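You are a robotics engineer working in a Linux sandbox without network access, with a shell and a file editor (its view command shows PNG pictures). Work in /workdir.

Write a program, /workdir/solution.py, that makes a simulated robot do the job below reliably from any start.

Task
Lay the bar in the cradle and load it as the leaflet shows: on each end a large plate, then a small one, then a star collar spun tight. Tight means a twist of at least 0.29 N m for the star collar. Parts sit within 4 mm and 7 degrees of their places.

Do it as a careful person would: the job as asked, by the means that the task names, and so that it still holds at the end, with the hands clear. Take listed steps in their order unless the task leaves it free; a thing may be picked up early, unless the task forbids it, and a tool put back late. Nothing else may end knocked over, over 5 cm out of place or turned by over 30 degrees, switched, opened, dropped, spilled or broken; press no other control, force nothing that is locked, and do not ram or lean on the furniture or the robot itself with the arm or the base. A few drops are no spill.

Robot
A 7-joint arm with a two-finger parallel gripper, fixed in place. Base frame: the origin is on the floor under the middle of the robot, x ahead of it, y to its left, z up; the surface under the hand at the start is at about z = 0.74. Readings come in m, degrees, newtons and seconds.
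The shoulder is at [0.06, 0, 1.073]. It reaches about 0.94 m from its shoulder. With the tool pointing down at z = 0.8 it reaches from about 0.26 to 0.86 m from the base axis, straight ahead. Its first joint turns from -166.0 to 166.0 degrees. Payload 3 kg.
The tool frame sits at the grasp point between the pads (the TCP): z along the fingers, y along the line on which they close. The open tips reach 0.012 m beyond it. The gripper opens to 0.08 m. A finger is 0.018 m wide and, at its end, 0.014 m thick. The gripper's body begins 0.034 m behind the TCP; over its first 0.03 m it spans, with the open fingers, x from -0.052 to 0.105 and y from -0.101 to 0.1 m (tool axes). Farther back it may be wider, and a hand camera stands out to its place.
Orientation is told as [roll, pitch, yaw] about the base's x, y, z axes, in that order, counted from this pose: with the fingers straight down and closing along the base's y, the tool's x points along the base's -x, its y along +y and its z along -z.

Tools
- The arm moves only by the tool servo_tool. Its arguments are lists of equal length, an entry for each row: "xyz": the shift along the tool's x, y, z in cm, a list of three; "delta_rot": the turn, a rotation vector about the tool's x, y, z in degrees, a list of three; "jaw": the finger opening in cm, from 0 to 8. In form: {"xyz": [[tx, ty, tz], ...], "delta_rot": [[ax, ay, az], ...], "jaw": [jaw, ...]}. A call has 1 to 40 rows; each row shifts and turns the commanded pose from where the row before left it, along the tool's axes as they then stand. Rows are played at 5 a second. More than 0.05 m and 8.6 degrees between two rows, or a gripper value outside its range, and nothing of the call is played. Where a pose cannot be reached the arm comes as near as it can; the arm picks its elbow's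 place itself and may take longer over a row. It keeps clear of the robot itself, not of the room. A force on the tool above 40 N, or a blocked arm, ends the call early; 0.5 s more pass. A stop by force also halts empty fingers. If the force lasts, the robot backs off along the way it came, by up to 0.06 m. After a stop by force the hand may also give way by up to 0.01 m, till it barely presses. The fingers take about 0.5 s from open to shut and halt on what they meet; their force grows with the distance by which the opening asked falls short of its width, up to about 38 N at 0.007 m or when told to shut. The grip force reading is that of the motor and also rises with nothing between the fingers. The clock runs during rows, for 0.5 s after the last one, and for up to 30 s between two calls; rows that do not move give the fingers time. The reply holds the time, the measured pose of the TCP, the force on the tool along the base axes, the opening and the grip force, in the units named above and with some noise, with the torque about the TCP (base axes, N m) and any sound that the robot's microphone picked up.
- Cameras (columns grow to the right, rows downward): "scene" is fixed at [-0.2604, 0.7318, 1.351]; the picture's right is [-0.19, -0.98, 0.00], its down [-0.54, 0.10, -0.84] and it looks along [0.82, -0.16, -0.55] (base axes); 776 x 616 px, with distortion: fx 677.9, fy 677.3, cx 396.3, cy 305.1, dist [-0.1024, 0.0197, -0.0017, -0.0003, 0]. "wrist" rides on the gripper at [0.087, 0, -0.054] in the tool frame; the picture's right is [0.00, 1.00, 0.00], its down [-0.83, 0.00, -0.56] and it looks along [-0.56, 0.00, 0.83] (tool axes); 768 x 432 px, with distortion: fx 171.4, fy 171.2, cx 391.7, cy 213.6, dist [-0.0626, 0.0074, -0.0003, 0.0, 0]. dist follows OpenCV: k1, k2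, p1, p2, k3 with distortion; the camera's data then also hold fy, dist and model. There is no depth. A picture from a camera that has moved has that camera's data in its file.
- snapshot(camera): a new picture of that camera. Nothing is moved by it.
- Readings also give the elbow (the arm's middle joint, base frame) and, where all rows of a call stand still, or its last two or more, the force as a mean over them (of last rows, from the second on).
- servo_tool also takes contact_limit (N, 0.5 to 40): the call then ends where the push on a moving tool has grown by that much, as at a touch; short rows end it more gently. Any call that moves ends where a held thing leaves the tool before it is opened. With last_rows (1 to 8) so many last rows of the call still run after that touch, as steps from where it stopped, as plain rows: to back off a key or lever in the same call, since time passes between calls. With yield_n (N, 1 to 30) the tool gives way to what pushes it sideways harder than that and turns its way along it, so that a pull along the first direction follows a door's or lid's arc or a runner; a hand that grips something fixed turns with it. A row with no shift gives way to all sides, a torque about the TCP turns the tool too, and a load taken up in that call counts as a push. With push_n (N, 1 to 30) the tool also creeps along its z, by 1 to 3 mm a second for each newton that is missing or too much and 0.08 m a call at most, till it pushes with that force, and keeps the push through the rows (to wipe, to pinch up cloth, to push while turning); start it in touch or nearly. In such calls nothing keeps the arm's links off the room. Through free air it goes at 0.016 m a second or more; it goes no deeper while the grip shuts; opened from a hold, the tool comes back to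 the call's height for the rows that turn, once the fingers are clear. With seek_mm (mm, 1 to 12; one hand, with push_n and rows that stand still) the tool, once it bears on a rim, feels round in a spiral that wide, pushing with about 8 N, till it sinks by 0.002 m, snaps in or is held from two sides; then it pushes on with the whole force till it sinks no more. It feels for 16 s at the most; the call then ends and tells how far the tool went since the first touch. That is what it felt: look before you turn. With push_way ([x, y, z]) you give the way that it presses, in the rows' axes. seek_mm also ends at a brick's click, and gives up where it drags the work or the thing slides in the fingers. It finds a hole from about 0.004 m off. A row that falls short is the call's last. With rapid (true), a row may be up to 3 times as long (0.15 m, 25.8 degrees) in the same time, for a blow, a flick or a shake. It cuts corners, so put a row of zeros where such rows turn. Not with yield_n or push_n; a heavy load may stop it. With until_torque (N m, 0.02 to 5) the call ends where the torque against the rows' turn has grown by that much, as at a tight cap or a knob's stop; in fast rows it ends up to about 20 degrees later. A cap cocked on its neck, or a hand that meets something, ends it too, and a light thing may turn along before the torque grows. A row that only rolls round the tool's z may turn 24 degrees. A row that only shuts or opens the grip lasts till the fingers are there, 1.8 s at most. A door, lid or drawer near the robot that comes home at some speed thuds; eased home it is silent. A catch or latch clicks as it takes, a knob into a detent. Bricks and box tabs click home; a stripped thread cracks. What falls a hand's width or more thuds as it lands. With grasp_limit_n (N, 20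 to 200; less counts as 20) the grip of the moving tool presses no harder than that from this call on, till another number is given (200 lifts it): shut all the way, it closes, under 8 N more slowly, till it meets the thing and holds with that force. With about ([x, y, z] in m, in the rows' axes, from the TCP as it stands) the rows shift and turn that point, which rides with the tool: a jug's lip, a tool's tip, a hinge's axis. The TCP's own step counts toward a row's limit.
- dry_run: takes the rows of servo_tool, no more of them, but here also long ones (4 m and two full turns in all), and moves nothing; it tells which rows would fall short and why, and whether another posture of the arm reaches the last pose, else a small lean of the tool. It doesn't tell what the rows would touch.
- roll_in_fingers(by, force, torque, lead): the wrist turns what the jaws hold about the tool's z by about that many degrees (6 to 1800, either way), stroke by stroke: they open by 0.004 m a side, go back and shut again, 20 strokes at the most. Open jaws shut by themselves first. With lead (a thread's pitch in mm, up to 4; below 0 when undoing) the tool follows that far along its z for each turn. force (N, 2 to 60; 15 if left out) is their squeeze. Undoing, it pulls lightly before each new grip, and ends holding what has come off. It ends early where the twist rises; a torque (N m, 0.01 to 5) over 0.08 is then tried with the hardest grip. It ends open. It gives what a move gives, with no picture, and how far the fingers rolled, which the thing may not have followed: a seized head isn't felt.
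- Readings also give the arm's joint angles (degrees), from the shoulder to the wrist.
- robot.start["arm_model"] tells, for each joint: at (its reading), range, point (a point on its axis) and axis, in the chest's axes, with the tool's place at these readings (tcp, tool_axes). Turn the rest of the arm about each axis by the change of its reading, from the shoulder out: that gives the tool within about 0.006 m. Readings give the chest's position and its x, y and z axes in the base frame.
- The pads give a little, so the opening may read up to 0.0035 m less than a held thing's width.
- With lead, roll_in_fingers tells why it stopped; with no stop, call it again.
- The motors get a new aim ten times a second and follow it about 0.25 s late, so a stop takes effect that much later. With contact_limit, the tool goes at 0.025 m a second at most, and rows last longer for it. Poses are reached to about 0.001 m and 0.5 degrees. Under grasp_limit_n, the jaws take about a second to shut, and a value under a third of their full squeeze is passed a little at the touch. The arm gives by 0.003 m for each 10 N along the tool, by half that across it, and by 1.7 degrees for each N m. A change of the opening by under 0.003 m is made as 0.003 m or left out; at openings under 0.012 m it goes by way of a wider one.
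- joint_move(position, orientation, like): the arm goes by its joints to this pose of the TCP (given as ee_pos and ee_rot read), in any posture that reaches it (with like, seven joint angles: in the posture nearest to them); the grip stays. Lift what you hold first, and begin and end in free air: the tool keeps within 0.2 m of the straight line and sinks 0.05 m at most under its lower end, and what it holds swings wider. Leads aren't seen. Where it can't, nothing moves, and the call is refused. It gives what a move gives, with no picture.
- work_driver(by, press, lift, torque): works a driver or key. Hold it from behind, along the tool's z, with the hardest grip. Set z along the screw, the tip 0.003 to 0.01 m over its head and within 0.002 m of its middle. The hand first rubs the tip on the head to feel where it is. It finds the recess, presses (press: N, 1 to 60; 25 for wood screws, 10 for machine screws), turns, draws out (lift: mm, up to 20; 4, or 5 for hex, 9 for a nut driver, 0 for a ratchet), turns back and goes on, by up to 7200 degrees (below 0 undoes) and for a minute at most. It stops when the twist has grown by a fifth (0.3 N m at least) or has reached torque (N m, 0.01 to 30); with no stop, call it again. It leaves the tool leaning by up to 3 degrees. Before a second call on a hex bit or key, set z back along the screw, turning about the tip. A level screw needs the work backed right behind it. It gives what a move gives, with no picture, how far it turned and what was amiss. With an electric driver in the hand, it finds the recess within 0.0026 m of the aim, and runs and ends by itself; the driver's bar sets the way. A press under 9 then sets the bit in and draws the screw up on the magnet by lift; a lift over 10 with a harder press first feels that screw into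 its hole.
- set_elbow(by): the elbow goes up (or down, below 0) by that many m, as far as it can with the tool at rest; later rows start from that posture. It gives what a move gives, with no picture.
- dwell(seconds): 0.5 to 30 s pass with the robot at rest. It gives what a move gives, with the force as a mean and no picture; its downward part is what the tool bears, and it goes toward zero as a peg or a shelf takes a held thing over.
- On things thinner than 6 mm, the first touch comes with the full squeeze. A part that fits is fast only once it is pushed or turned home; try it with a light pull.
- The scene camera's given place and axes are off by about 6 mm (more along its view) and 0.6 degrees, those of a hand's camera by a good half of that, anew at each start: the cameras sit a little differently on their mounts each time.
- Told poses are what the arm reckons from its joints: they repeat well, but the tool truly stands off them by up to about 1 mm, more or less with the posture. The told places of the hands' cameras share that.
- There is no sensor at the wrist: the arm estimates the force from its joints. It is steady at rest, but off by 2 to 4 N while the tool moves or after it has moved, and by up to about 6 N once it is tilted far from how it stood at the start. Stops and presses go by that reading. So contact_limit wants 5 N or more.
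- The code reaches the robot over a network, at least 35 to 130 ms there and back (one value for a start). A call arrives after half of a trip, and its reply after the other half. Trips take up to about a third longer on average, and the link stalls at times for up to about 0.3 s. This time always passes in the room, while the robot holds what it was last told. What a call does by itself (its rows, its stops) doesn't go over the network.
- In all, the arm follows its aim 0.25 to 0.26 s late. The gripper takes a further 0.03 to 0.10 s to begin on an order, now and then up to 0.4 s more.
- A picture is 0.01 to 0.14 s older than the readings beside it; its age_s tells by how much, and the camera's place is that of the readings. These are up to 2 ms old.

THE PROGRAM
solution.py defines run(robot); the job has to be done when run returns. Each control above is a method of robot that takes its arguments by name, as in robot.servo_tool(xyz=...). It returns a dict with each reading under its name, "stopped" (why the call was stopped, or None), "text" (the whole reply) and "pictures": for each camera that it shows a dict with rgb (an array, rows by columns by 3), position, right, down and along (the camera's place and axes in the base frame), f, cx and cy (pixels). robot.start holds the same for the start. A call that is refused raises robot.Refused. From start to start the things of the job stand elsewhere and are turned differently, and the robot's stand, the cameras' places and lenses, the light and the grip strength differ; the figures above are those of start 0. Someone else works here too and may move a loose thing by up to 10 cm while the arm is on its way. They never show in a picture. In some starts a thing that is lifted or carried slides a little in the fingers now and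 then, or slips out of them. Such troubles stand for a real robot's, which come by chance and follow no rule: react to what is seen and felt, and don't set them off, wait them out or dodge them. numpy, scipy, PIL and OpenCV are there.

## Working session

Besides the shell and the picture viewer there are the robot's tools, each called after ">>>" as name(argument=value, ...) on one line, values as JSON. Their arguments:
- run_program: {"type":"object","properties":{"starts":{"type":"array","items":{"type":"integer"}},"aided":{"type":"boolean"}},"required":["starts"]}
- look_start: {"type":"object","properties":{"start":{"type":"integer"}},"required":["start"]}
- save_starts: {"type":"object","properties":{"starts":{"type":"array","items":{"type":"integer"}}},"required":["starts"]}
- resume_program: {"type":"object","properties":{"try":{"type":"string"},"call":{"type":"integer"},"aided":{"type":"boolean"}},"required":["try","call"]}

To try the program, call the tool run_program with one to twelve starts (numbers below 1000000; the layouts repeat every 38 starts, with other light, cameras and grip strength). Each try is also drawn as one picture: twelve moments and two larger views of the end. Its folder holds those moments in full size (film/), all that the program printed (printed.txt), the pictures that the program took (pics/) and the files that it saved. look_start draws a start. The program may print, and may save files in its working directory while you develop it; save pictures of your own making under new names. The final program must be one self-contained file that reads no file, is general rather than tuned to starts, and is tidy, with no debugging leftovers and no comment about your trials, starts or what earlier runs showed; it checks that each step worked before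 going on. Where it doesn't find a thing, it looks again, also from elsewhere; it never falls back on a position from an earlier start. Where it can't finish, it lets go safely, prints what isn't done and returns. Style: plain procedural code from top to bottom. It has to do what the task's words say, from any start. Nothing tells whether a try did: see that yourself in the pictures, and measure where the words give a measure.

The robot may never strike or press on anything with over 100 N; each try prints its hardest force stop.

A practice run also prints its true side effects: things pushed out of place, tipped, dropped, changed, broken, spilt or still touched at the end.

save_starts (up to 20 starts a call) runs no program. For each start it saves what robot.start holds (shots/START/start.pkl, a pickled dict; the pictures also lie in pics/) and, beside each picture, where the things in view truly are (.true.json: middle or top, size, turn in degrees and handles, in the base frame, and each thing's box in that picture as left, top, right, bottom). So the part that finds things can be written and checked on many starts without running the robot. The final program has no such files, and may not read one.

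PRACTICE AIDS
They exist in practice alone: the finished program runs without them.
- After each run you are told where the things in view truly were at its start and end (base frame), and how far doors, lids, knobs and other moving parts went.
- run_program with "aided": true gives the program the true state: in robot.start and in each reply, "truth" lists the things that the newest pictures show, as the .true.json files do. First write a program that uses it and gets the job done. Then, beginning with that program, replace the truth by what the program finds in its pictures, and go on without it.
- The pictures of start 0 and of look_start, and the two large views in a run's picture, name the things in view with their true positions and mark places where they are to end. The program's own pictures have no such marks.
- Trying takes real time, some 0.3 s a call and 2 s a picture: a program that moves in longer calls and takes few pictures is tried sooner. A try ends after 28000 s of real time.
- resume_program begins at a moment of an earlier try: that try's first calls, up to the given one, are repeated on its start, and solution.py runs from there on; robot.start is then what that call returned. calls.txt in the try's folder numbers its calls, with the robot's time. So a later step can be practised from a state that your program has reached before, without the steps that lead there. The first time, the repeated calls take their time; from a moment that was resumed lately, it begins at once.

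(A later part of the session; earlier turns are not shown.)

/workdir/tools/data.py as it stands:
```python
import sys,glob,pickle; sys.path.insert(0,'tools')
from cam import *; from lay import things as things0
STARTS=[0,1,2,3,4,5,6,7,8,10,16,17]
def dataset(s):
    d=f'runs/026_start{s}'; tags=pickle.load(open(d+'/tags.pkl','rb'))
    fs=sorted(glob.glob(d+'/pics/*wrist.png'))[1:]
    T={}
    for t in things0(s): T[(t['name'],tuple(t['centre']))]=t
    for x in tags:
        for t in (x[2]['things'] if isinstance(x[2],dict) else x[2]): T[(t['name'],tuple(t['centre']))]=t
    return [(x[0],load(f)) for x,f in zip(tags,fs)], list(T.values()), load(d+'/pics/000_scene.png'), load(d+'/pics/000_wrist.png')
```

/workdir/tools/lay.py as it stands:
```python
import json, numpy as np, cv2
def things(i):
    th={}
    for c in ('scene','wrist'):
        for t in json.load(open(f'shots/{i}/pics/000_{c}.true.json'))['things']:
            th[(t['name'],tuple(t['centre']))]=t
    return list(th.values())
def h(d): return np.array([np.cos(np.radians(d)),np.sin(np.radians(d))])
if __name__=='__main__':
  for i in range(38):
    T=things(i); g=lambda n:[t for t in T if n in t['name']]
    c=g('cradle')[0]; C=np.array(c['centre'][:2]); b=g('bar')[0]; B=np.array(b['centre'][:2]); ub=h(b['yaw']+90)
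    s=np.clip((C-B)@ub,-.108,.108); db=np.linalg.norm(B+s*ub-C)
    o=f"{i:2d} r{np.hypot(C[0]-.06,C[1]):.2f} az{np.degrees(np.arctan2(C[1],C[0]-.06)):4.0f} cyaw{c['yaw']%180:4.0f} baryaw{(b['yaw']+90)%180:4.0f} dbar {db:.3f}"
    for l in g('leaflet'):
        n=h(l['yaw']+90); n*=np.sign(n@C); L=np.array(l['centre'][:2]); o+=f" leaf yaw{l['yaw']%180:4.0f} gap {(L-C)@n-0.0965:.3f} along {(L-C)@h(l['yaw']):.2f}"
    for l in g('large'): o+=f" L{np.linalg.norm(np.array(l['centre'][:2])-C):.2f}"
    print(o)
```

```bash
cd /workdir && sed -n 1,75p runs/031_start37/log.txt | cut -c1-260; cat tools/vis.py; cat /tmp/lay2.py; python /tmp/lay2.py
```

```text
>> survey call 0
>> search 0.8 call 0
<< search [(np.float64(0.52), [0.412, 0.56, 0.74], 140), (np.float64(0.2), [0.628, 0.59, 0.74], 0), (np.float64(0.19), [0.502, 0.656, 0.74], 120), (np.float64(0.12), [0.178, 0.632, 0.74], 150)]
>> look_round call 0
  [1] servo n8 j8.0 t5 p [0.4331, 0.4052, 1.0] [-0.1, 0.1, 7.8] F [-0.6, -0.7, -1.2] w 0.0801 0.0 q [44, 5, 4, 123, 0, 52, 40]  
  [2] snap wrist
  [3] servo n11 j8.0 t8 p [0.3476, 0.4581, 0.9995] [-0.1, -0.2, 58.0] F [-0.2, 0.3, 0.8] w 0.0801 0.1 q [47, 4, 11, 125, -1, 51, 1]  
  [4] snap wrist
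  [5] servo n11 j8.0 t11 p [0.2634, 0.512, 1.0001] [0.1, -0.1, 107.8] F [-0.3, -0.6, 0.3] w 0.0801 0.1 q [50, 5, 18, 123, -2, 52, -38]  
  [6] snap wrist
>> find 0.15 call 6
>> search 0.15 4 call 6
<< search [(np.float64(0.59), [0.414, 0.556, 0.74], 140), (np.float64(0.22), [0.516, 0.658, 0.74], 130), (np.float64(0.14), [0.24, 0.58, 0.74], 70)]
<< find [(np.float64(0.77), [0.418, 0.558, 0.74], 136)]
>> find 0.35 call 6
>> search 0.35 6 call 6
<< search [(np.float64(0.7), [0.346, 0.44, 0.762], 140), (np.float64(0.4), [0.574, 0.752, 0.762], 120), (np.float64(0.35), [0.646, 0.602, 0.762], 140), (np.float64(0.2), [0.274, 0.29, 0.762], 110), (np.float64(0.19), [0.358, 0.92, 0.762], 90)]
<< find [(np.float64(0.69), [0.347, 0.439, 0.762], 142), (np.float64(0.39), [0.571, 0.753, 0.762], 122), (np.float64(0.35), [0.646, 0.605, 0.762], 140)]
>> find 0.55 call 6
>> search 0.55 4 call 6
<< search [(np.float64(0.71), [0.556, 0.458, 0.794], -60), (np.float64(0.56), [0.208, 0.62, 0.794], 140), (np.float64(0.12), [0.526, 0.74, 0.794], 120)]
<< find [(np.float64(0.69), [0.556, 0.458, 0.794], -58), (np.float64(0.62), [0.206, 0.623, 0.794], 142)]
    cradle err ax -1.0 lat 0.2 z 0.0 yaw 1.1 tilt 0
    bar err ax -0.8 lat 0.7 z -0.0 yaw 0.6 tilt 90
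    right stand err ax 0.1 lat 0.7 z 0.0 yaw -1.3 tilt 0
    right large plate err ax 0.5 lat -0.0 z -0.0 yaw -1.3 tilt 90
    right small plate err ax -0.3 lat 2.0 z 0.0 yaw -1.3 tilt 90
    right collar err ax -0.1 lat 0.0 z 0.0 yaw -84.3 tilt 90
    left stand err ax -1.5 lat 2.7 z 0.0 yaw -0.9 tilt 0
    left large plate err ax -1.7 lat 1.3 z 0.0 yaw -0.9 tilt 90
    left small plate err ax -2.1 lat 3.5 z -0.0 yaw -0.9 tilt 90
    left collar err ax -1.7 lat 1.3 z -0.0 yaw -83.9 tilt 90
>> square_cradle call 6
  [7] servo n12 j8.0 t19 p [0.4177, 0.5581, 0.8952] [0.0, 0.3, 46.1] F [-1.7, 0.2, 0.1] w 0.0801 0.0 q [54, 32, 4, 101, -3, 48, 13]  
  [8] snap wrist
MEASURE#0 True 0.84 moved 0.9 cradle err ax -1.1 lat -0.7 z 0.0 yaw -0.0 tilt 0
  [9] servo n3 j8.0 t21 p [0.4183, 0.5587, 0.8631] [-0.1, -0.3, 44.9] F [-0.5, 0.1, 0.4] w 0.0801 0.0 q [54, 35, 3, 101, -3, 44, 14]  
  [10] servo n2 j8.0 t22 p [0.4183, 0.5587, 0.8631] [-0.1, -0.3, 44.9] F [-0.5, 0.1, 0.3] w 0.0801 0.0 q [54, 35, 3, 101, -3, 44, 14]  
  [11] servo n4 j8.0 t24 p [0.4185, 0.5589, 0.8282] [0.0, 0.4, 44.9] F [-0.6, -0.3, 0.2] w 0.0801 0.1 q [54, 39, 4, 100, -3, 42, 14]  
  [12] servo n5 j8.0 t25 p [0.42, 0.557, 0.8303] [-0.5, 0.1, 58.7] F [-1.6, 0.4, -1.3] w 0.0801 0.0 q [52, 38, 6, 100, -6, 42, 2] STOP stopped in row 5: the force on the tool passed its limit at 40 N (the readings are from after the stop); the commanded pose i
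  [13] servo n1 j8.0 t26 p [0.4202, 0.5573, 0.8311] [-0.6, 0.1, 60.4] F [-1.9, -0.6, -0.1] w 0.0801 0.2 q [52, 38, 6, 100, -7, 42, 1] STOP stopped in row 1: the force on the tool passed its limit at 40 N (the readings are from after the stop); the commanded po
  [14] servo n4 j8.0 t28 p [0.4176, 0.559, 0.8947] [-0.5, 0.1, 60.7] F [-1.7, 0.1, 1.3] w 0.0801 0.1 q [51, 32, 7, 100, -6, 48, 0]  
  [15] snap wrist
MEASURE#1 True 0.84 moved 1.4 cradle err ax -1.2 lat -0.8 z 0.0 yaw 0.1 tilt 0
  [16] servo n4 j8.0 t30 p [0.4191, 0.5584, 0.8951] [0.2, 0.1, 55.5] F [-1.2, 0.2, -0.7] w 0.0801 0.0 q [51, 32, 7, 100, -5, 48, 5]  
  [17] snap wrist
MEASURE#2 True 0.89 moved 0.1 cradle err ax -1.1 lat -0.8 z 0.0 yaw -0.1 tilt 0
  [18] servo n3 j8.0 t31 p [0.4197, 0.558, 0.8633] [0.2, 0.0, 55.0] F [-0.6, 0.3, 0.6] w 0.0801 0.1 q [51, 35, 6, 101, -5, 45, 5]  
  [19] servo n2 j8.0 t32 p [0.4196, 0.558, 0.8624] [-0.3, -0.2, 55.0] F [0.3, 0.3, 0.1] w 0.0801 0.0 q [52, 35, 6, 101, -6, 44, 6]  
  [20] servo n4 j8.0 t34 p [0.4186, 0.558, 0.8283] [0.0, 0.0, 54.7] F [-0.3, -0.9, 0.3] w 0.0801 0.0 q [52, 38, 6, 100, -6, 41, 6]  
  [21] servo n3 j8.0 t35 p [0.4197, 0.557, 0.8294] [-0.2, 0.0, 67.4] F [-0.3, -3.5, 2.9] w 0.0798 0.0 q [50, 38, 8, 101, -8, 42, -5]  
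  [22] servo n1 j8.0 t36 p [0.4185, 0.5575, 0.8285] [-0.1, 0.0, 63.0] F [-0.8, -1.2, -0.7] w 0.0801 0.1 q [50, 38, 8, 101, -7, 41, -1]  
  [23] servo n4 j8.0 t37 p [0.4191, 0.5579, 0.8948] [-0.1, 0.0, 63.1] F [-0.2, -0.5, -1.6] w 0.0801 0.1 q [49, 32, 9, 101, -6, 48, -2]  
  [24] snap wrist
MEASURE#3 True 0.86 moved 1.9 cradle err ax -0.9 lat -0.5 z 0.0 yaw 0.5 tilt 0
>> lay_bar call 24
>> take bar 0.048 0.027 0.865 call 24
  [25] servo n15 j4.8 t42 p [0.346, 0.439, 0.8954] [0.1, -0.1, 141.4] F [-0.9, -0.1, -0.1] w 0.0481 0.0 q [32, 13, 25, 132, -9, 36, -78]  
  [26] snap wrist
MEASURE#4 True 0.59 moved 1.0 bar err ax -0.5 lat -0.2 z -0.0 yaw 0.2 tilt 90
  [27] servo n5 j4.8 t46 p [0.3475, 0.4396, 0.8035] [0.1, -0.1, 141.4] F [-0.4, 0.0, 0.4] w 0.0481 0.1 q [38, 26, 17, 131, -17, 26, -72]  
  [28] servo n2 j4.8 t47 p [0.3481, 0.4402, 0.8044] [0.0, 0.2, 141.0] F [-1.5, 0.2, -0.1] w 0.0481 0.1 q [38, 26, 17, 131, -17, 26, -72]  
  [29] servo n6 j4.8 t50 p [0.3469, 0.44, 0.7642] [0.0, 0.2, 141.0] F [-1.1, 0.8, 0.3] w 0.0481 0.1 q [40, 31, 14, 129, -21, 21, -69]  
  [30] servo n2 j0.0 t51 p [0.347, 0.44, 0.7643] [0.0, 0.2, 141.0] F [-1.3, 0.5, -0.1] w 0.0276 29.1 q [40, 31, 14, 129, -21, 21, -69]  
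  [31] servo n8 j0.0 t53 p [0.3471, 0.4392, 0.8669] [0.0, 0.2, 140.9] F [-1.1, -2.1, -8.4] w 0.0276 29.6 q [34, 17, 22, 132, -12, 33, -76]  
  [32] servo n8 j0.0 t55 p [0.4201, 0.5569, 0.8666] [-0.1, 0.0, 151.2] F [-1.1, -1.3, -8.5] w 0.0276 28.7 q [38, 36, 22, 101, -18, 46, -84]  
  [33] snap wrist
MEASURE#5 True 0.55 moved 1.1 bar err ax 0.4 lat 0.2 z 0.6 yaw 2.4 tilt 90
MEASURE#6 True 0.84 moved 0.7 cradle err ax -0.4 lat -1.0 z 0.0 yaw 0.4 tilt 0
  [34] servo n2 j0.0 t56 p [0.4221, 0.5581, 0.8667] [0.2, 0.6, 151.3] F [-0.1, -0.5, -7.8] w 0.0276 29.0 q [38, 37, 21, 100, -18, 47, -83]  
  [35] servo n2 j0.0 t58 p [0.4209, 0.5571, 0.8666] [-0.2, 0.4, 151.2] F [-0.6, 1.1, -6.6] w 0.0276 29.2 q [38, 36, 21, 101, -18, 46, -83]  
  [36] servo n10 j0.0 t60 p [0.4207, 0.5572, 0.8273] [-0.1, 0.3, 151.3] F [-3.3, -5.1, -3.4] w 0.0276 28.6 q [39, 40, 20, 100, -20, 43, -82]  
  [37] servo n6 j0.0 t62 p [0.394, 0.5446, 0.8285] [-0.4, 0.5, 150.8] F [11.1, 4.1, -8.2] w 0.0276 28.9 q [39, 37, 20, 107, -20, 40, -80]  
  [38] servo n2 j5.0 t64 p [0.3941, 0.5447, 0.8288] [-0.4, 0.5, 150.9] F [-0.1, 0.8, 0.5] w 0.0504 0.1 q [39, 37, 20, 107, -20, 40, -80]  
  [39] servo n4 j5.0 t65 p [0.3876, 0.5437, 0.9149] [0.0, 0.2, 150.9] F [-1.5, -1.6, -0.2] w 0.0504 0.1 q [36, 28, 25, 107, -15, 48, -82]  
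import sys; sys.path.insert(0,'tools')
from data import *
for f in ('a_head','b_models','c_vision'): exec(open(f'src/{f}.py').read())
def tool_of(c):
    A=np.array([c['right'],c['down'],c['along']]); M=np.array([[0,1,0],[-0.82692,0,-0.56232],[-0.56232,0,0.82692]])
    R=A.T@M; return c['position']-R@np.array([0.0866,0,-0.0533]),R
def draw(view,solids,im=None,sc=4,col=(0,0,255),others=()):
    if im is None: im=cv2.resize(view['picture']['rgb'][:,:,::-1],None,fx=sc,fy=sc,interpolation=cv2.INTER_CUBIC)
    allp=[]
    for m,l,n in outline(view,solids,others):
        for u in project(view,l):
            cv2.circle(im,tuple(np.round((u+.5)*sc-.5).astype(int)),1,col,-1); allp.append((u+.5)*sc)
    return im,np.array(allp)
def crop(im,pts,size=600,pad=40):
    if not len(pts): pts=np.array([[0,0],im.shape[1::-1]])
    lo=np.maximum(pts.min(0)-pad,0).astype(int); hi=(pts.max(0)+pad).astype(int)
    c=im[lo[1]:hi[1],lo[0]:hi[0]]; s=size/max(c.shape[:2]); c=cv2.resize(c,None,fx=s,fy=s,interpolation=cv2.INTER_AREA if s<1 else cv2.INTER_LINEAR)
    o=np.zeros((size,size,3),np.uint8); o[:min(size,c.shape[0]),:min(size,c.shape[1])]=c[:size,:size]; return o
def sheet(ims,cols,f='out/m.png'):
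    ims=list(ims)
    while len(ims)%cols: ims.append(ims[0]*0)
    cv2.imwrite(f,np.vstack([np.hstack(ims[r:r+cols]) for r in range(0,len(ims),cols)]))
def true_pose(t):
    p=np.array(t['centre'],float); n=t['name']
    if 'cradle' in n: return CRADLE,at_height(p,0.74),turn(UP,t['yaw'])
    if 'stand' in n: return STAND,at_height(p,0.74),turn(UP,t['yaw'])
    return {'bar':BAR,'large':LARGE,'small':SMALL,'collar':COLLAR}[[k for k in ('bar','large','small','collar') if k in n][0]],p,turn(UP,t['yaw']+90)
def calibrated(s):
    V,T,sc,w0=dataset(s); P=[w0]+[c for t,c in V[:3]]; m=camera_shift(P,*tool_of(P[-1]))
    return [(t,make_view(c,m)) for t,c in V],T,m
import sys; sys.path.insert(0,'tools')
from lay import *
S=np.array([.06,0])
def ra(p): d=np.array(p[:2])-S; return np.hypot(*d),np.degrees(np.arctan2(d[1],d[0]))
for i in range(38):
    T=things(i); g=lambda n:[t for t in T if n in t['name']]
    c=g('cradle')[0]; C=np.array(c['centre'][:2]); b=g('bar')[0]; B=np.array(b['centre'][:2])
    r,az=ra(C); rb,ab=ra(B)
    o=f"{i:2d} C r{r:.2f} az{az:3.0f} e-az{(c['yaw']-az)%180:4.0f} | B r{rb:.2f} az{ab:3.0f} e-az{(b['yaw']+90-ab)%180:4.0f} d{np.linalg.norm(B-C):.2f}"
    for l in sorted(g('large'),key=lambda t:ra(t['centre'])[1]):
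        L=np.array(l['centre'][:2]); ss=[s for s in g('small') if np.linalg.norm(np.array(s['centre'][:2])-L)<0.07]
        if not ss: o+=' ??'; continue
        Sm=np.array(ss[0]['centre'][:2]); K=2*Sm-L; a=np.degrees(np.arctan2(*(K-L)[::-1]))
        o+=f" | az{ra(Sm)[1]:4.0f} rL{ra(L)[0]:.2f} rK{ra(K)[0]:.2f} a-az{(a-ra(Sm)[1]+180)%360-180:5.0f} dC{np.linalg.norm(L-C):.2f}"
    print(o)
 0 C r0.78 az 54 e-az 150 | B r0.64 az 57 e-az  76 d0.14 | az  28 rL0.79 rK0.79 a-az  -92 dC0.31 | az  73 rL0.77 rK0.76 a-az   93 dC0.20
 1 C r0.69 az 52 e-az  80 | B r0.54 az 53 e-az  83 d0.16 | az  23 rL0.64 rK0.66 a-az  -81 dC0.29 | az  79 rL0.65 rK0.70 a-az   65 dC0.27
 2 C r0.68 az 61 e-az 154 | B r0.57 az 75 e-az  63 d0.18 | az  38 rL0.68 rK0.67 a-az  -95 dC0.22 | az  91 rL0.74 rK0.85 a-az    3 dC0.37
 3 C r0.66 az 42 e-az 164 | B r0.50 az 29 e-az 108 d0.20 | az   8 rL0.74 rK0.73 a-az  -94 dC0.37 | az  63 rL0.71 rK0.70 a-az   97 dC0.21
 4 C r0.74 az  6 e-az 102 | B r0.59 az 16 e-az  76 d0.19 | az -13 rL0.77 rK0.80 a-az  -77 dC0.21 | az  27 rL0.79 rK0.86 a-az   46 dC0.24
 5 C r0.76 az 48 e-az 122 | B r0.61 az 56 e-az  79 d0.18 | az  27 rL0.61 rK0.64 a-az  -73 dC0.25 | az  73 rL0.80 rK0.88 a-az   40 dC0.31
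 6 C r0.68 az 54 e-az  13 | B r0.51 az 55 e-az  79 d0.17 | az  32 rL0.60 rK0.59 a-az -100 dC0.20 | az  79 rL0.66 rK0.74 a-az   40 dC0.26
 7 C r0.78 az 68 e-az 145 | B r0.59 az 67 e-az  71 d0.19 | az  44 rL0.69 rK0.70 a-az  -82 dC0.27 | az  86 rL0.76 rK0.84 a-az   40 dC0.21
 8 C r0.73 az 49 e-az   4 | B r0.61 az 53 e-az  88 d0.14 | az  24 rL0.64 rK0.71 a-az  -48 dC0.26 | az  78 rL0.76 rK0.81 a-az   60 dC0.34
 9 C r0.72 az 68 e-az  18 | B r0.58 az 75 e-az  56 d0.16 | az  39 rL0.54 rK0.52 a-az  -97 dC0.32 | az  89 rL0.76 rK0.77 a-az   79 dC0.22
10 C r0.82 az 68 e-az   7 | B r0.66 az 68 e-az  70 d0.17 | az  44 rL0.73 rK0.74 a-az  -86 dC0.28 | az  84 rL0.74 rK0.81 a-az   46 dC0.20
11 C r0.71 az 55 e-az 162 | B r0.58 az 55 e-az  82 d0.13 | az  35 rL0.69 rK0.70 a-az  -85 dC0.19 | az  79 rL0.71 rK0.80 a-az   32 dC0.27
12 C r0.75 az 46 e-az  27 | B r0.60 az 50 e-az  93 d0.16 | az  22 rL0.74 rK0.81 a-az  -50 dC0.28 | az  72 rL0.69 rK0.75 a-az   52 dC0.29
13 C r0.70 az 57 e-az 159 | B r0.59 az 63 e-az  74 d0.13 | az  35 rL0.58 rK0.61 a-az  -76 dC0.22 | az  80 rL0.67 rK0.76 a-az   39 dC0.24
14 C r0.71 az 60 e-az  72 | B r0.55 az 59 e-az  72 d0.17 | az  36 rL0.61 rK0.61 a-az  -90 dC0.25 | az  80 rL0.71 rK0.79 a-az   37 dC0.20
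15 C r0.66 az 42 e-az  81 | B r0.50 az 53 e-az  93 d0.19 | az  25 rL0.71 rK0.68 a-az -107 dC0.17 | az  68 rL0.66 rK0.75 a-az   30 dC0.27
16 C r0.71 az 58 e-az 147 | B r0.55 az 56 e-az  73 d0.16 | az  34 rL0.60 rK0.63 a-az  -70 dC0.26 | az  78 rL0.81 rK0.83 a-az   75 dC0.24
17 C r0.77 az 54 e-az  90 | B r0.59 az 59 e-az  80 d0.19 | az  35 rL0.76 rK0.77 a-az  -88 dC0.20 | az  73 rL0.79 rK0.89 a-az   22 dC0.24
18 C r0.79 az 57 e-az  71 | B r0.66 az 67 e-az  54 d0.18 | az  37 rL0.73 rK0.79 a-az  -58 dC0.23 | az  83 rL0.79 rK0.85 a-az   59 dC0.31
19 C r0.77 az 65 e-az 158 | B r0.62 az 60 e-az  70 d0.16 | az  32 rL0.56 rK0.59 a-az  -74 dC0.38 | az  79 rL0.66 rK0.71 a-az   61 dC0.17
20 C r0.72 az 64 e-az 177 | B r0.53 az 59 e-az  89 d0.19 | az  47 rL0.67 rK0.63 a-az -111 dC0.16 | az  87 rL0.76 rK0.86 a-az   16 dC0.28
21 C r0.65 az 44 e-az  91 | B r0.51 az 46 e-az  95 d0.14 | az  20 rL0.62 rK0.62 a-az  -93 dC0.22 | az  71 rL0.75 rK0.78 a-az   72 dC0.30
22 C r0.60 az 41 e-az 164 | B r0.46 az 40 e-az 100 d0.14 | az  22 rL0.61 rK0.69 a-az  -38 dC0.17 | az  73 rL0.65 rK0.72 a-az   53 dC0.31
23 C r0.57 az 23 e-az  21 | B r0.42 az 33 e-az  97 d0.18 | az   5 rL0.69 rK0.73 a-az  -72 dC0.20 | az  63 rL0.59 rK0.63 a-az   65 dC0.35
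24 C r0.73 az 54 e-az 159 | B r0.59 az 67 e-az  80 d0.20 | az  35 rL0.59 rK0.58 a-az  -98 dC0.22 | az  85 rL0.72 rK0.78 a-az   52 dC0.34
25 C r0.76 az 64 e-az  98 | B r0.58 az 61 e-az  64 d0.18 | az  37 rL0.72 rK0.68 a-az -110 dC0.30 | az  82 rL0.71 rK0.78 a-az   46 dC0.19
26 C r0.63 az 61 e-az 130 | B r0.50 az 68 e-az  67 d0.14 | az  35 rL0.58 rK0.59 a-az  -84 dC0.22 | az  85 rL0.75 rK0.80 a-az   61 dC0.28
27 C r0.65 az 53 e-az  82 | B r0.52 az 59 e-az  72 d0.15 | az  28 rL0.65 rK0.68 a-az  -73 dC0.23 | az  81 rL0.74 rK0.75 a-az   83 dC0.30
28 C r0.74 az 64 e-az 141 | B r0.59 az 68 e-az  71 d0.16 | az  42 rL0.66 rK0.69 a-az  -71 dC0.23 | az  85 rL0.73 rK0.83 a-az   26 dC0.26
29 C r0.63 az 60 e-az 135 | B r0.52 az 73 e-az  63 d0.17 | az  37 rL0.55 rK0.55 a-az  -89 dC0.20 | az  86 rL0.73 rK0.81 a-az   40 dC0.29
30 C r0.76 az 58 e-az 177 | B r0.62 az 58 e-az  69 d0.15 | az  27 rL0.78 rK0.84 a-az  -58 dC0.37 | az  77 rL0.72 rK0.78 a-az   54 dC0.21
31 C r0.69 az 34 e-az  92 | B r0.50 az 46 e-az  98 d0.22 | az  14 rL0.62 rK0.68 a-az  -53 dC0.20 | az  71 rL0.73 rK0.79 a-az   54 dC0.40
32 C r0.66 az 53 e-az 109 | B r0.51 az 57 e-az  79 d0.16 | az  27 rL0.52 rK0.54 a-az  -74 dC0.25 | az  82 rL0.72 rK0.79 a-az   47 dC0.32
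33 C r0.72 az 66 e-az  55 | B r0.50 az 57 e-az  73 d0.24 | az  35 rL0.63 rK0.67 a-az  -71 dC0.33 | az  89 rL0.66 rK0.76 a-az   29 dC0.25
34 C r0.74 az 55 e-az 169 | B r0.61 az 56 e-az  85 d0.13 | az  34 rL0.77 rK0.76 a-az  -98 dC0.23 | az  76 rL0.71 rK0.76 a-az   62 dC0.22
35 C r0.70 az 39 e-az  94 | B r0.67 az 58 e-az 110 d0.23 | az  22 rL0.75 rK0.80 a-az  -60 dC0.18 | az  73 rL0.77 rK0.81 a-az   66 dC0.38
36 C r0.69 az 64 e-az 138 | B r0.51 az 59 e-az  79 d0.19 | az  29 rL0.57 rK0.64 a-az  -51 dC0.36 | az  82 rL0.72 rK0.80 a-az   43 dC0.19
37 C r0.66 az 57 e-az  78 | B r0.53 az 57 e-az  84 d0.14 | az  38 rL0.68 rK0.66 a-az  -99 dC0.17 | az  81 rL0.64 rK0.70 a-az   59 dC0.22
```

```bash
cd /workdir && for r in 009_start3 010_start3 011_start0 012_start0 013_start1 014_start21 015_start21 015_start37 016_start37; do echo "== $r"; grep -n -i "def \|spanner" runs/$r/solution.py | tr '\n' ';' | cut -c1-600; echo; done; cat runs/031_start37/calls.txt | sed -n 8,16p | cut -c1-400; cat runs/031_start37/printed.txt | head -20
```

```text
== 009_start3
7:def unit(v): v=np.asarray(v,float); return v/np.linalg.norm(v);8:def rot(axis,deg): return Rot.from_rotvec(unit(axis)*np.radians(deg)).as_matrix();9:def hdir(deg): return np.array([np.cos(np.radians(deg)),np.sin(np.radians(deg)),0.]);10:def pose(r=None):;13:def rpy(R): return Rot.from_matrix(R@R0).as_euler('xyz',degrees=True);14:def down(yaw): return rot(UP,yaw)@R0;15:def note(r,tag=''):;22:def rows_to(poses,p,R,step=0.03,ang=7.):;32:def path(poses,jaw=None,step=0.03,ang=7.,hold=0,tag='',**kw):;41:def go(p,R=None,**kw):;44:def jaw(w,n=3,tag='jaw',**kw):;47:def snap(cam='wrist'):;51:def thing

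== 010_start3
7:def unit(v): v=np.asarray(v,float); return v/np.linalg.norm(v);8:def rot(axis,deg): return Rot.from_rotvec(unit(axis)*np.radians(deg)).as_matrix();9:def hdir(deg): return np.array([np.cos(np.radians(deg)),np.sin(np.radians(deg)),0.]);10:def pose(r=None):;13:def rpy(R): return Rot.from_matrix(R@R0).as_euler('xyz',degrees=True);14:def down(yaw): return rot(UP,yaw)@R0;15:def note(r,tag=''):;22:def rows_to(poses,p,R,step=0.03,ang=7.):;32:def path(poses,jaw=None,step=0.03,ang=7.,hold=0,tag='',**kw):;41:def go(p,R=None,**kw):;44:def jaw(w,n=3,tag='jaw',**kw):;47:def snap(cam='wrist'):;51:def thing

== 011_start0
7:def unit(v): v=np.asarray(v,float); return v/np.linalg.norm(v);8:def rot(axis,deg): return Rot.from_rotvec(unit(axis)*np.radians(deg)).as_matrix();9:def hdir(deg): return np.array([np.cos(np.radians(deg)),np.sin(np.radians(deg)),0.]);10:def pose(r=None):;13:def rpy(R): return Rot.from_matrix(R@R0).as_euler('xyz',degrees=True);14:def down(yaw): return rot(UP,yaw)@R0;15:def note(r,tag=''):;22:def rows_to(poses,p,R,step=0.03,ang=7.):;32:def path(poses,jaw=None,step=0.03,ang=7.,hold=0,tag='',**kw):;41:def go(p,R=None,**kw):;44:def jaw(w,n=3,tag='jaw',**kw):;47:def snap(cam='wrist'):;51:def thing

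== 012_start0
7:def unit(v): v=np.asarray(v,float); return v/np.linalg.norm(v);8:def rot(axis,deg): return Rot.from_rotvec(unit(axis)*np.radians(deg)).as_matrix();9:def hdir(deg): return np.array([np.cos(np.radians(deg)),np.sin(np.radians(deg)),0.]);10:def pose(r=None):;13:def rpy(R): return Rot.from_matrix(R@R0).as_euler('xyz',degrees=True);14:def down(yaw): return rot(UP,yaw)@R0;15:def note(r,tag=''):;22:def rows_to(poses,p,R,step=0.03,ang=7.):;32:def path(poses,jaw=None,step=0.03,ang=7.,hold=0,tag='',**kw):;42:def go(p,R=None,**kw):;45:def jaw(w,n=3,tag='jaw',**kw):;48:def snap(cam='wrist'):;52:def thing

== 013_start1
7:def unit(v): v=np.asarray(v,float); return v/np.linalg.norm(v);8:def rot(axis,deg): return Rot.from_rotvec(unit(axis)*np.radians(deg)).as_matrix();9:def hdir(deg): return np.array([np.cos(np.radians(deg)),np.sin(np.radians(deg)),0.]);10:def pose(r=None):;13:def rpy(R): return Rot.from_matrix(R@R0).as_euler('xyz',degrees=True);14:def down(yaw): return rot(UP,yaw)@R0;15:def note(r,tag=''):;22:def rows_to(poses,p,R,step=0.03,ang=7.):;32:def path(poses,jaw=None,step=0.03,ang=7.,hold=0,tag='',**kw):;42:def go(p,R=None,**kw):;45:def jaw(w,n=3,tag='jaw',**kw):;48:def snap(cam='wrist'):;52:def thing

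== 014_start21
8:def print(*a):;10:def unit(v): v=np.asarray(v,float); return v/np.linalg.norm(v);11:def rot(axis,deg): return Rot.from_rotvec(unit(axis)*np.radians(deg)).as_matrix();12:def hdir(deg): return np.array([np.cos(np.radians(deg)),np.sin(np.radians(deg)),0.]);13:def pose(r=None):;16:def rpy(R): return Rot.from_matrix(R@R0).as_euler('xyz',degrees=True);17:def down(yaw): return rot(UP,yaw)@R0;18:def note(r,tag=''):;25:def rows_to(poses,p,R,step=0.03,ang=7.):;35:def path(poses,jaw=None,step=0.03,ang=7.,hold=0,tag='',**kw):;45:def go(p,R=None,**kw):;48:def jaw(w,n=3,tag='jaw',**kw):;51:def snap(cam='w

== 015_start21
8:def print(*a):;10:def unit(v): v=np.asarray(v,float); return v/np.linalg.norm(v);11:def rot(axis,deg): return Rot.from_rotvec(unit(axis)*np.radians(deg)).as_matrix();12:def hdir(deg): return np.array([np.cos(np.radians(deg)),np.sin(np.radians(deg)),0.]);13:def pose(r=None):;16:def rpy(R): return Rot.from_matrix(R@R0).as_euler('xyz',degrees=True);17:def down(yaw): return rot(UP,yaw)@R0;18:def note(r,tag=''):;25:def rows_to(poses,p,R,step=0.03,ang=7.):;35:def path(poses,jaw=None,step=0.03,ang=7.,hold=0,tag='',**kw):;45:def go(p,R=None,**kw):;48:def jaw(w,n=3,tag='jaw',**kw):;51:def snap(cam='w

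== 015_start37
8:def print(*a):;10:def unit(v): v=np.asarray(v,float); return v/np.linalg.norm(v);11:def rot(axis,deg): return Rot.from_rotvec(unit(axis)*np.radians(deg)).as_matrix();12:def hdir(deg): return np.array([np.cos(np.radians(deg)),np.sin(np.radians(deg)),0.]);13:def pose(r=None):;16:def rpy(R): return Rot.from_matrix(R@R0).as_euler('xyz',degrees=True);17:def down(yaw): return rot(UP,yaw)@R0;18:def note(r,tag=''):;25:def rows_to(poses,p,R,step=0.03,ang=7.):;35:def path(poses,jaw=None,step=0.03,ang=7.,hold=0,tag='',**kw):;45:def go(p,R=None,**kw):;48:def jaw(w,n=3,tag='jaw',**kw):;51:def snap(cam='w

== 016_start37
8:def print(*a):;10:def unit(v): v=np.asarray(v,float); return v/np.linalg.norm(v);11:def rot(axis,deg): return Rot.from_rotvec(unit(axis)*np.radians(deg)).as_matrix();12:def hdir(deg): return np.array([np.cos(np.radians(deg)),np.sin(np.radians(deg)),0.]);13:def pose(r=None):;16:def rpy(R): return Rot.from_matrix(R@R0).as_euler('xyz',degrees=True);17:def down(yaw): return rot(UP,yaw)@R0;18:def note(r,tag=''):;25:def rows_to(poses,p,R,step=0.03,ang=7.):;35:def path(poses,jaw=None,step=0.03,ang=7.,hold=0,tag='',**kw):;45:def go(p,R=None,**kw):;48:def jaw(w,n=3,tag='jaw',**kw):;51:def snap(cam='w

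8 19.4 s snapshot
9 20.8 s servo_tool
10 21.8 s servo_tool
11 23.8 s servo_tool
12 25.4 s servo_tool
13 26.4 s servo_tool
14 27.8 s servo_tool
15 27.9 s snapshot
16 29.5 s servo_tool
().get("experiment") or _run)(Spy(robot))
         ~~~~~~~~~~~~~~~~~~~~~~~~~~~~~~~~~~~~~^^^^^^^^^^^^
  File "solution.py", line 846, in run
    spin_collar(arm, scene, f"{side} collar")
    ~~~~~~~~~~~^^^^^^^^^^^^^^^^^^^^^^^^^^^^^^
  File "solution.py", line 896, in g
    r = f(*a, **k)
  File "solution.py", line 821, in spin_collar
    stroke_collar(arm, scene, name, int(np.clip(strokes, 4, 14)))
    ~~~~~~~~~~~~~^^^^^^^^^^^^^^^^^^^^^^^^^^^^^^^^^^^^^^^^^^^^^^^^
  File "solution.py", line 896, in g
    r = f(*a, **k)
  File "solution.py", line 782, in stroke_collar
    raise Trouble(f"the fingers did not close on the {name}")
<run_path>.Trouble: the fingers did not close on the right collar

calls 229 real 502
```

```bash
cd /workdir && grep -n -A22 "def turn_cradle\|def rotate_cradle\|def square\|def align" runs/015_start37/solution.py runs/021_start37/solution.py runs/012_start0/solution.py | cut -c1-260 | head -90; grep -h "^def " runs/021_start37/solution.py | cut -c1-100
```

```text
def print(*a):
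def unit(v): v=np.asarray(v,float); return v/np.linalg.norm(v)
def rot(axis,deg): return Rot.from_rotvec(unit(axis)*np.radians(deg)).as_matrix()
def hdir(deg): return np.array([np.cos(np.radians(deg)),np.sin(np.radians(deg)),0.])
def pose(r=None):
def rpy(R): return Rot.from_matrix(R@R0).as_euler('xyz',degrees=True)
def down(yaw): return rot(UP,yaw)@R0
def note(r,tag=''):
def rows_to(poses,p,R,step=0.03,ang=7.):
def path(poses,jaw=None,step=0.03,ang=7.,hold=0,tag='',**kw):
def go(p,R=None,**kw):
def jaw(w,n=3,tag='jaw',**kw):
def snap(cam='wrist'):
def things(name):
def show(name=''):
def init(robot,jaw=None):
def azim(p): return np.degrees(np.arctan2(p[1],p[0]-0.06))
def near_yaw(y,p,period=180,mid=45):
def cur_yaw():
def goy(p,y,**kw):
def find(name,near):
def rel(name,c,u):
def resync():
def push_home(c,u,ye,frm,to,name):
def plate(name,c,e,a,near,h,stop,w):
def collar(c,e,a,pk):
def run(robot):
```

```bash
cd /workdir && grep -n -i "cradle" runs/01[0-5]*/solution.py | cut -c1-240 | head -40; sed -n '/^def run/,$p' runs/015_start37/solution.py | cut -c1-240
```

```text
runs/010_start3/solution.py:73:        cr=things('cradle')[0]; c=np.array(cr['centre'])*[1,1,0]; a=cr['yaw']; show('cradle')
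runs/010_start3/solution.py:81:    goy(p+[0,0,0.835],y,hold=4,step=0.005,tag='lift'); snap('scene'); show('cradle')
runs/010_start3/solution.py:84:    goy(q+[0,0,0.816],y+70,hold=2,step=0.008,ang=4,tag='turn');snap('scene'); show('cradle')
runs/010_start3/solution.py:86:    goy(q+[0,0,0.816],y+70,hold=2,step=0.008,tag='drag');snap('scene'); show('cradle')
runs/010_start3/solution.py:88:    goy(q+[0,0,0.95],y+70);snap('scene'); show('cradle')
runs/011_start0/solution.py:73:        cr=things('cradle')[0]; c=np.array(cr['centre'])*[1,1,0]; a=cr['yaw']; show('cradle')
runs/011_start0/solution.py:78:        goy(c+[0,0,0.826],y+20*k,ang=3,tag='turn');snap('scene'); show('cradle')
runs/011_start0/solution.py:81:        goy(c+[0,0,0.826]-hdir(y)*0.02*k,y,step=0.005,tag='drag');snap('scene'); show('cradle')
runs/011_start0/solution.py:83:    goy(pose()[0]+[0,0,0.1],y-3);snap('scene'); show('cradle')
runs/012_start0/solution.py:74:        cr=things('cradle')[0]; c=np.array(cr['centre'])*[1,1,0]; a=cr['yaw']; show('cradle')
runs/012_start0/solution.py:81:            goy(c+[0,0,z],y,ang=3,tag='turn');snap('scene'); show('cradle')
runs/012_start0/solution.py:89:        goy(c+[0,0,z]+d*0.006*k,y,step=0.003,tag='drag');snap('scene'); show('cradle')
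runs/012_start0/solution.py:92:    goy(pose()[0]+[0,0,0.1],y);snap('scene'); show('cradle')
runs/014_start21/solution.py:102:    c,t=find('cradle',b); c[2]=0.825; e=near_yaw(t['yaw'],c,mid=90)
runs/014_start21/solution.py:103:    goy(c+[0,0,0.05],e); snap('scene');c,t=find('cradle',b); c[2]=0.825; e=near_yaw(t['yaw'],c,mid=90)
runs/015_start21/solution.py:102:    c,t=find('cradle',b); c[2]=0.825; e=near_yaw(t['yaw'],c,mid=90)
runs/015_start21/solution.py:103:    goy(c+[0,0,0.05],e); snap('scene');c,t=find('cradle',b); c[2]=0.825; e=near_yaw(t['yaw'],c,mid=90)
runs/015_start37/solution.py:102:    c,t=find('cradle',b); c[2]=0.825; e=near_yaw(t['yaw'],c,mid=90)
runs/015_start37/solution.py:103:    goy(c+[0,0,0.05],e); snap('scene');c,t=find('cradle',b); c[2]=0.825; e=near_yaw(t['yaw'],c,mid=90)
def run(robot):
    init(robot)
    b,t=find('bar',np.zeros(3)); y=near_yaw(t['yaw']+90,b,mid=90)
    goy(b+[0,0,0.15],y); snap('scene'); b,t=find('bar',b); y=near_yaw(t['yaw']+90,b,mid=90)
    goy(b+[0,0,0.08],y); goy(b+[0,0,0.001],y,hold=2); jaw(0,5); goy(b+[0,0,0.11],y,hold=2)
    c,t=find('cradle',b); c[2]=0.825; e=near_yaw(t['yaw'],c,mid=90)
    goy(c+[0,0,0.05],e); snap('scene');c,t=find('cradle',b); c[2]=0.825; e=near_yaw(t['yaw'],c,mid=90)
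    goy(c+[0,0,0.03],e); goy(c-[0,0,0.003],e,step=0.005,contact_limit=12,tag='bar down'); jaw(0.05,4); goy(c+[0,0,0.12],e); snap('scene')
    e-=180; u=hdir(e); rel('bar',c,u)
    near=c+u*0.25
    pl,_=find('large',near); pk,_=find('collar',near); d=pk-pl; a=np.degrees(np.arctan2(d[1],d[0]))
    ye=plate('large',c,e,a,near,0.037,0.068,0.02)
    ye=plate('small',c,e,a,near+u*0.1,0.028,0.099,0.0175)
    push_home(c,u,ye,0.106,0.086,'small')
    p,_=find('collar',near); y=a+180
    goy(p*[1,1,0]+[0,0,0.93],y,jaw=0.075); snap(); p,_=find('collar',near); goy(p+[0,0,0.005],y,hold=2); snap()
    jaw(0,5); goy(p*[1,1,0]+[0,0,0.9],y,hold=3,tag='lift'); snap()
    ye=e+180; q=c+u*0.128
    goy(q+[0,0,0.08],ye); goy(q+[0,0,0.005],ye,hold=3); snap(); rel('collar',c,u)
    d=find('collar',q)[0]-q; d-=u*(d@u)
    goy(q+[0,0,0.005]-d,ye,hold=3); snap(); rel('collar',c,u)
    goy(c+u*0.1+[0,0,0.005]-d,ye,step=0.002,contact_limit=7,tag='insert'); snap(); rel('collar',c,u); rel('bar',c,u)
    ax=(pose()[0]-c)@u
    Rv=down(ye)
    def at(ax,th,tilt,off):
        Q=rot(-u,th); Rt=rot(np.cross(UP,u),tilt)@Rv
        return c+u*ax+Q@(UP*off), Q@Rt
    path([at(ax-0.001,th,0,0.005) for th in (10,20,30)],step=0.003,ang=5,tag='first',push_n=5,push_way=[-1,0,0]); S['cmd']=pose()
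    snap(); rel('collar',c,u); rel('bar',c,u)
    path([at((pose()[0]-c)@u,30,0,0.005)],hold=2)
    jaw(0.07,3); snap(); rel('collar',c,u)
    if find('collar',c+u*0.1)[0][2]<0.81: return
    for k in range(32):
        ax=(find('collar',c+u*0.1)[0]-c)@u+0.003
        ax=max(ax,0.101)
        path([at(ax,th,15,0.003) for th in (30,10,-10,-30)],jaw=0.066,ang=8)
        jaw(0,1)
        r=path([at(ax-0.005*(th+30)/360,th,15,0.003) for th in (-10,10,30)],ang=6,tag='stroke',hold=2)
        print('   torque',np.array(r['wrist_torque'])@u,'axial',np.array(r['force'])@u)
        jaw(0.066,1); snap(); rel('collar',c,u); rel('bar',c,u); rel('small',c,u)
    goy(pose()[0]+u*0.03+[0,0,0.1],ye); snap()
```

```bash
cd /workdir && sed -n 72,95p runs/012_start0/solution.py | cut -c1-240; cat runs/012_start0/printed.txt | cut -c1-260 | head -70
```

```text
    for k in range(3):
        snap('scene')
        cr=things('cradle')[0]; c=np.array(cr['centre'])*[1,1,0]; a=cr['yaw']; show('cradle')
        y=near_yaw(a-90,c,mid=0)
        goy(c+[0,0,0.95-0.04*k],y)
    for z in (0.826,0.83,0.834):
        goy(c+[0,0,z],y,hold=2,step=0.01)
        for k in range(3):
            y+=10
            goy(c+[0,0,z],y,ang=3,tag='turn');snap('scene'); show('cradle')
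        snap()
        goy(c+[0,0,z],y-7,ang=3,tag='back')
    y-=7
    z=0.83
    goy(c+[0,0,z],y,ang=3)
    d=-hdir(y)*np.sign(hdir(y)@c)
    for k in range(1,8):
        goy(c+[0,0,z]+d*0.006*k,y,step=0.003,tag='drag');snap('scene'); show('cradle')
    snap()
    goy(pose()[0]-d*0.005,y)
    goy(pose()[0]+[0,0,0.1],y);snap('scene'); show('cradle')
   TRUTH dumbbell cradle [0.512, 0.631, 0.788] 24.0 0 {}
 t 4.2 p [0.5121, 0.6306, 0.9496] rot [0.2, 0.2, 114.0] F [1.0, -0.1, 1.1] T [0.08, 0.12, 0.11] w 0.0799 g 0.1  
   TRUTH dumbbell cradle [0.512, 0.631, 0.788] 24.0 0 {}
 t 5.3 p [0.5115, 0.6309, 0.9102] rot [0.1, 0.1, 113.8] F [-1.2, -1.4, 1.3] T [0.17, -0.2, 0.01] w 0.0799 g 0.0  
   TRUTH dumbbell cradle [0.512, 0.631, 0.788] 24.0 0 {}
 t 6.3 p [0.5118, 0.6316, 0.8698] rot [0.1, 0.2, 113.8] F [1.6, -0.5, 0.3] T [0.1, 0.18, -0.17] w 0.0799 g 0.1  
 t 8.2 p [0.5116, 0.6307, 0.8258] rot [0.1, 0.2, 113.8] F [0.46, -0.87, 0.43] T [0.07, 0.02, 0.11] w 0.0799 g 0.2  
turn t 9.6 p [0.5121, 0.6307, 0.8275] rot [0.1, 0.0, 122.2] F [-2.1, -2.1, 2.3] T [0.06, -0.14, -0.98] w 0.0799 g 0.1  
   TRUTH dumbbell cradle [0.512, 0.631, 0.788] 26.0 0 {}
turn t 11.1 p [0.5124, 0.6312, 0.8304] rot [-0.2, 0.0, 131.1] F [-0.6, -0.9, 7.4] T [0.12, -0.15, -1.51] w 0.0799 g 0.0  
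   TRUTH dumbbell cradle [0.512, 0.631, 0.788] 35.0 0 {}
turn t 12.7 p [0.5122, 0.6313, 0.8323] rot [-0.4, 0.1, 140.7] F [-0.5, 0.6, 9.4] T [-0.12, 0.06, -1.55] w 0.0799 g 0.0  
   TRUTH dumbbell cradle [0.512, 0.632, 0.788] 45.0 0 {}
back t 14.0 p [0.5117, 0.6306, 0.8262] rot [0.1, 0.1, 136.9] F [-0.2, 0.8, 0.5] T [-0.04, -0.01, -0.05] w 0.0799 g 0.1  
 t 15.3 p [0.5117, 0.6305, 0.8288] rot [0.2, 0.0, 142.5] F [-1.0, 0.02, 0.45] T [-0.11, -0.07, -0.69] w 0.0799 g 0.0  
turn t 16.7 p [0.5121, 0.6308, 0.8329] rot [0.6, -0.2, 151.7] F [0.0, -0.9, 8.3] T [-0.34, -0.04, -1.28] w 0.0799 g 0.0  
   TRUTH dumbbell cradle [0.513, 0.632, 0.788] 56.0 0 {}
turn t 18.1 p [0.5128, 0.6308, 0.8356] rot [0.4, 0.0, 161.2] F [-0.9, -4.3, 9.1] T [-0.05, 0.19, -1.64] w 0.0799 g 0.0  
   TRUTH dumbbell cradle [0.513, 0.632, 0.788] 65.0 0 {}
turn t 19.7 p [0.5123, 0.6311, 0.8368] rot [0.4, 0.2, 171.0] F [-1.0, -0.4, 11.1] T [-0.4, -0.06, -1.72] w 0.0799 g 0.1  
   TRUTH dumbbell cradle [0.513, 0.633, 0.788] 75.0 0 {}
back t 21.0 p [0.5114, 0.6315, 0.8293] rot [0.3, 0.1, 166.9] F [-1.6, -1.7, 0.0] T [0.13, -0.2, 0.15] w 0.0799 g 0.0  
 t 22.2 p [0.5122, 0.6306, 0.8335] rot [0.5, 0.0, 172.7] F [0.63, -1.7, 1.56] T [-0.18, 0.02, -0.58] w 0.0799 g 0.0  
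turn t 23.5 p [0.5114, 0.6309, 0.8371] rot [0.5, 0.3, -178.5] F [-3.0, -2.9, 6.0] T [-0.21, -0.21, -1.48] w 0.0799 g 0.1  
   TRUTH dumbbell cradle [0.512, 0.634, 0.788] 85.0 0 {}
turn t 25.0 p [0.5117, 0.6312, 0.8392] rot [0.6, 0.1, -169.3] F [-1.9, -3.8, 9.5] T [-0.09, -0.13, -1.74] w 0.0799 g 0.1  
   TRUTH dumbbell cradle [0.511, 0.634, 0.788] 94.0 0 {}
turn t 26.5 p [0.5124, 0.6314, 0.8407] rot [0.4, 0.0, -159.2] F [-0.7, -3.0, 11.8] T [-0.13, -0.17, -1.76] w 0.0799 g 0.1  
   TRUTH dumbbell cradle [0.512, 0.634, 0.788] 105.0 0 {}
back t 27.8 p [0.5114, 0.6308, 0.8331] rot [0.0, -0.2, -163.2] F [-0.8, 0.6, 1.1] T [0.01, -0.07, -0.02] w 0.0799 g 0.0  
 t 28.6 p [0.5115, 0.631, 0.8299] rot [0.0, -0.2, -163.1] F [-0.2, -0.2, 0.6] T [0.09, 0.05, 0.09] w 0.0799 g 0.1  
drag t 29.5 p [0.5084, 0.6298, 0.8296] rot [0.0, 0.1, -163.9] F [4.8, 2.0, -2.4] T [0.19, -0.16, -0.33] w 0.0799 g 0.1  
   TRUTH dumbbell cradle [0.512, 0.634, 0.788] 105.0 0 {}
drag t 30.6 p [0.5055, 0.6276, 0.8312] rot [0.0, 0.2, -164.0] F [11.8, 4.1, -1.3] T [0.1, 0.09, -0.35] w 0.0799 g 0.1  
   TRUTH dumbbell cradle [0.51, 0.634, 0.788] 106.0 0 {}
drag t 31.8 p [0.5017, 0.6254, 0.8332] rot [-0.3, 0.4, -163.6] F [13.8, 3.1, 1.8] T [0.3, 0.05, -0.1] w 0.0799 g 0.1  
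   TRUTH dumbbell cradle [0.506, 0.632, 0.788] 106.0 0 {}
drag t 32.9 p [0.4972, 0.6234, 0.8351] rot [-0.4, 0.6, -163.7] F [14.9, 2.5, 4.7] T [0.39, 0.03, 0.0] w 0.0799 g 0.1  
   TRUTH dumbbell cradle [0.501, 0.631, 0.788] 106.0 0 {}
drag t 33.9 p [0.4931, 0.622, 0.8364] rot [-0.5, 0.7, -163.8] F [16.9, 4.6, 7.4] T [0.32, -0.05, -0.21] w 0.0799 g 0.1  
   TRUTH dumbbell cradle [0.497, 0.629, 0.788] 106.0 0 {}
drag t 34.9 p [0.4861, 0.6204, 0.8367] rot [-0.3, 0.5, -163.6] F [15.3, 5.6, 8.1] T [-0.05, -0.22, 0.01] w 0.0799 g 0.0  
   TRUTH dumbbell cradle [0.49, 0.627, 0.788] 106.0 0 {}
drag t 36.4 p [0.4818, 0.6191, 0.8372] rot [-0.5, 0.7, -163.9] F [16.0, 4.5, 7.0] T [0.16, -0.26, 0.01] w 0.0799 g 0.0  
   TRUTH dumbbell cradle [0.486, 0.626, 0.788] 106.0 0 {}
 t 37.3 p [0.4864, 0.6207, 0.8375] rot [-0.1, -0.2, -163.2] F [-1.6, -1.6, 0.3] T [0.01, -0.18, 0.14] w 0.0799 g 0.1  
 t 38.6 p [0.4859, 0.6203, 0.9371] rot [0.0, -0.2, -163.1] F [0.1, 0.4, 1.6] T [-0.03, 0.05, 0.0] w 0.0799 g 0.1  
   TRUTH dumbbell cradle [0.486, 0.626, 0.788] 106.0 0 {}
```

```bash
cd /workdir && sed -n '/^def run/,$p' runs/021_start37/solution.py | cut -c1-240; echo ------; sed -n '/^def run/,$p' runs/025_start37/solution.py | cut -c1-240; cut -c1-200 runs/025_start37/printed.txt | tail -50
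```

```text
def run(robot):
    init(robot)
    b,t=find('bar',np.zeros(3)); y=near_yaw(t['yaw']+90,b,mid=90)
    goy(b+[0,0,0.15],y); snap('scene'); b,t=find('bar',b); y=near_yaw(t['yaw']+90,b,mid=90)
    goy(b+[0,0,0.08],y); goy(b+[0,0,0.001],y,hold=2); jaw(0,5); goy(b+[0,0,0.11],y,hold=2)
    c,t=find('cradle',b); c[2]=0.825; e=near_yaw(t['yaw'],c,mid=90)
    goy(c+[0,0,0.05],e); snap('scene');c,t=find('cradle',b); c[2]=0.825; e=near_yaw(t['yaw'],c,mid=90)
    goy(c+[0,0,0.03],e); goy(c-[0,0,0.001],e,step=0.005,tag='bar down'); jaw(0.05,4); goy(c+[0,0,0.12],e); snap('scene')
    sides=[]
    for e1 in (e-180,e):
        u=hdir(e1); near=c+u*0.25
        pl,_=find('large',near); pk,_=find('collar',near); ps,_=find('small',near); d=pk-pl; a=np.degrees(np.arctan2(d[1],d[0]))
        sides.append((e1,a,pl,ps,pk))
    for e1,a,pl,ps,pk in sides:
        snap('scene'); plate('large',c,e1,a,pl,0.037,0.068,0.02)
    for e1,a,pl,ps,pk in sides:
        snap('scene'); ye=plate('small',c,e1,a,ps,0.028,0.099,0.0175)
        push_home(c,hdir(e1),ye,0.106,0.085,'small')
    for e1,a,pl,ps,pk in sides:
        snap('scene'); collar(c,e1,a,pk)
------
def run(robot):
    init(robot,0.066)
    c=np.array([0.417,0.5585,0.825]); e=-45; u=hdir(e); v=np.cross(UP,u); Rv=down(135)
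    p0=pose()[0]; goy(p0+[0,0,0.05],-45)
    note(robot.joint_move(position=list(c+u*0.12+[0,0,0.15]),orientation=[0,0,135],like=[50,40,0,70,0,60,-80]),'jm'); S['cmd']=(c+u*0.12+[0,0,0.15],down(135)); print(S['r']['joint angles'])
    def rep(tag,r):
        p,R=pose(); d=p-c
        F=np.array(r.get('mean force',r['force']))
        print('   ##',tag,'tq %.2f'%(np.array(r['wrist_torque'])@u),'Fz %.1f Fax %.1f Flat %.1f'%(F[2],F@u,F@np.cross(UP,u)),'ax %.1f lat %.1f z %.1f'%(d@u*1e3,d@np.cross(UP,u)*1e3,d[2]*1e3),'w',r['width'],r['grip_force'],'bar',find('bar',c
    goy(c+v*0.015+UP*0.1,135,jaw=0.07); goy(c+v*0.015,135,hold=2); snap()
    for w in (0.062,0.058,0.055,0.052,0.049,0.046):
        r=jaw(w,3); rep('w%.3f'%w,r)
        if abs(S['r']['force'][0])>16: break
    jaw(0.07); goy(c+v*0.015+UP*0.1,135); snap(); show('cradle')
    def test(tag,th,z0,n=12):
        Q=rot(-u,th); Rd=Q@rot(UP,-9)@rot(v,20)@Rv
        def P(z,x=0): return c+u*(0.0935+x)+Q@(-v*0.0055+UP*z)
        path([(P(0.06,0.01),Rd),(P(0.03,0.01),Rd)],jaw=0.078)
        r=path([(P(0.02),Rd),(P(z0),Rd)],step=0.005,hold=2); snap(); rep(tag+' at',r)
        r=jaw(0,4); snap(); rep(tag+' shut',r)
        for k in range(1,n):
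            r=path([(P(z0-0.002*k)-v*0.0006*k,Rd)],hold=2); snap(); rep('push%d'%(2*k),r)
            if r['force'][2]>27 or (pose()[0]-c)@(Q@UP)<-0.004: break
        r=path([(pose()[0],Rd)],hold=2)
        r=jaw(0.078,3)
        path([(P(0.06,0.01),Rd)]); snap(); rep('up',r)
    test('diff',-12,0.008)
    test('diff',0,0.008)
    test('diff',0,0.008)
    test('diff',10,0.008)
```

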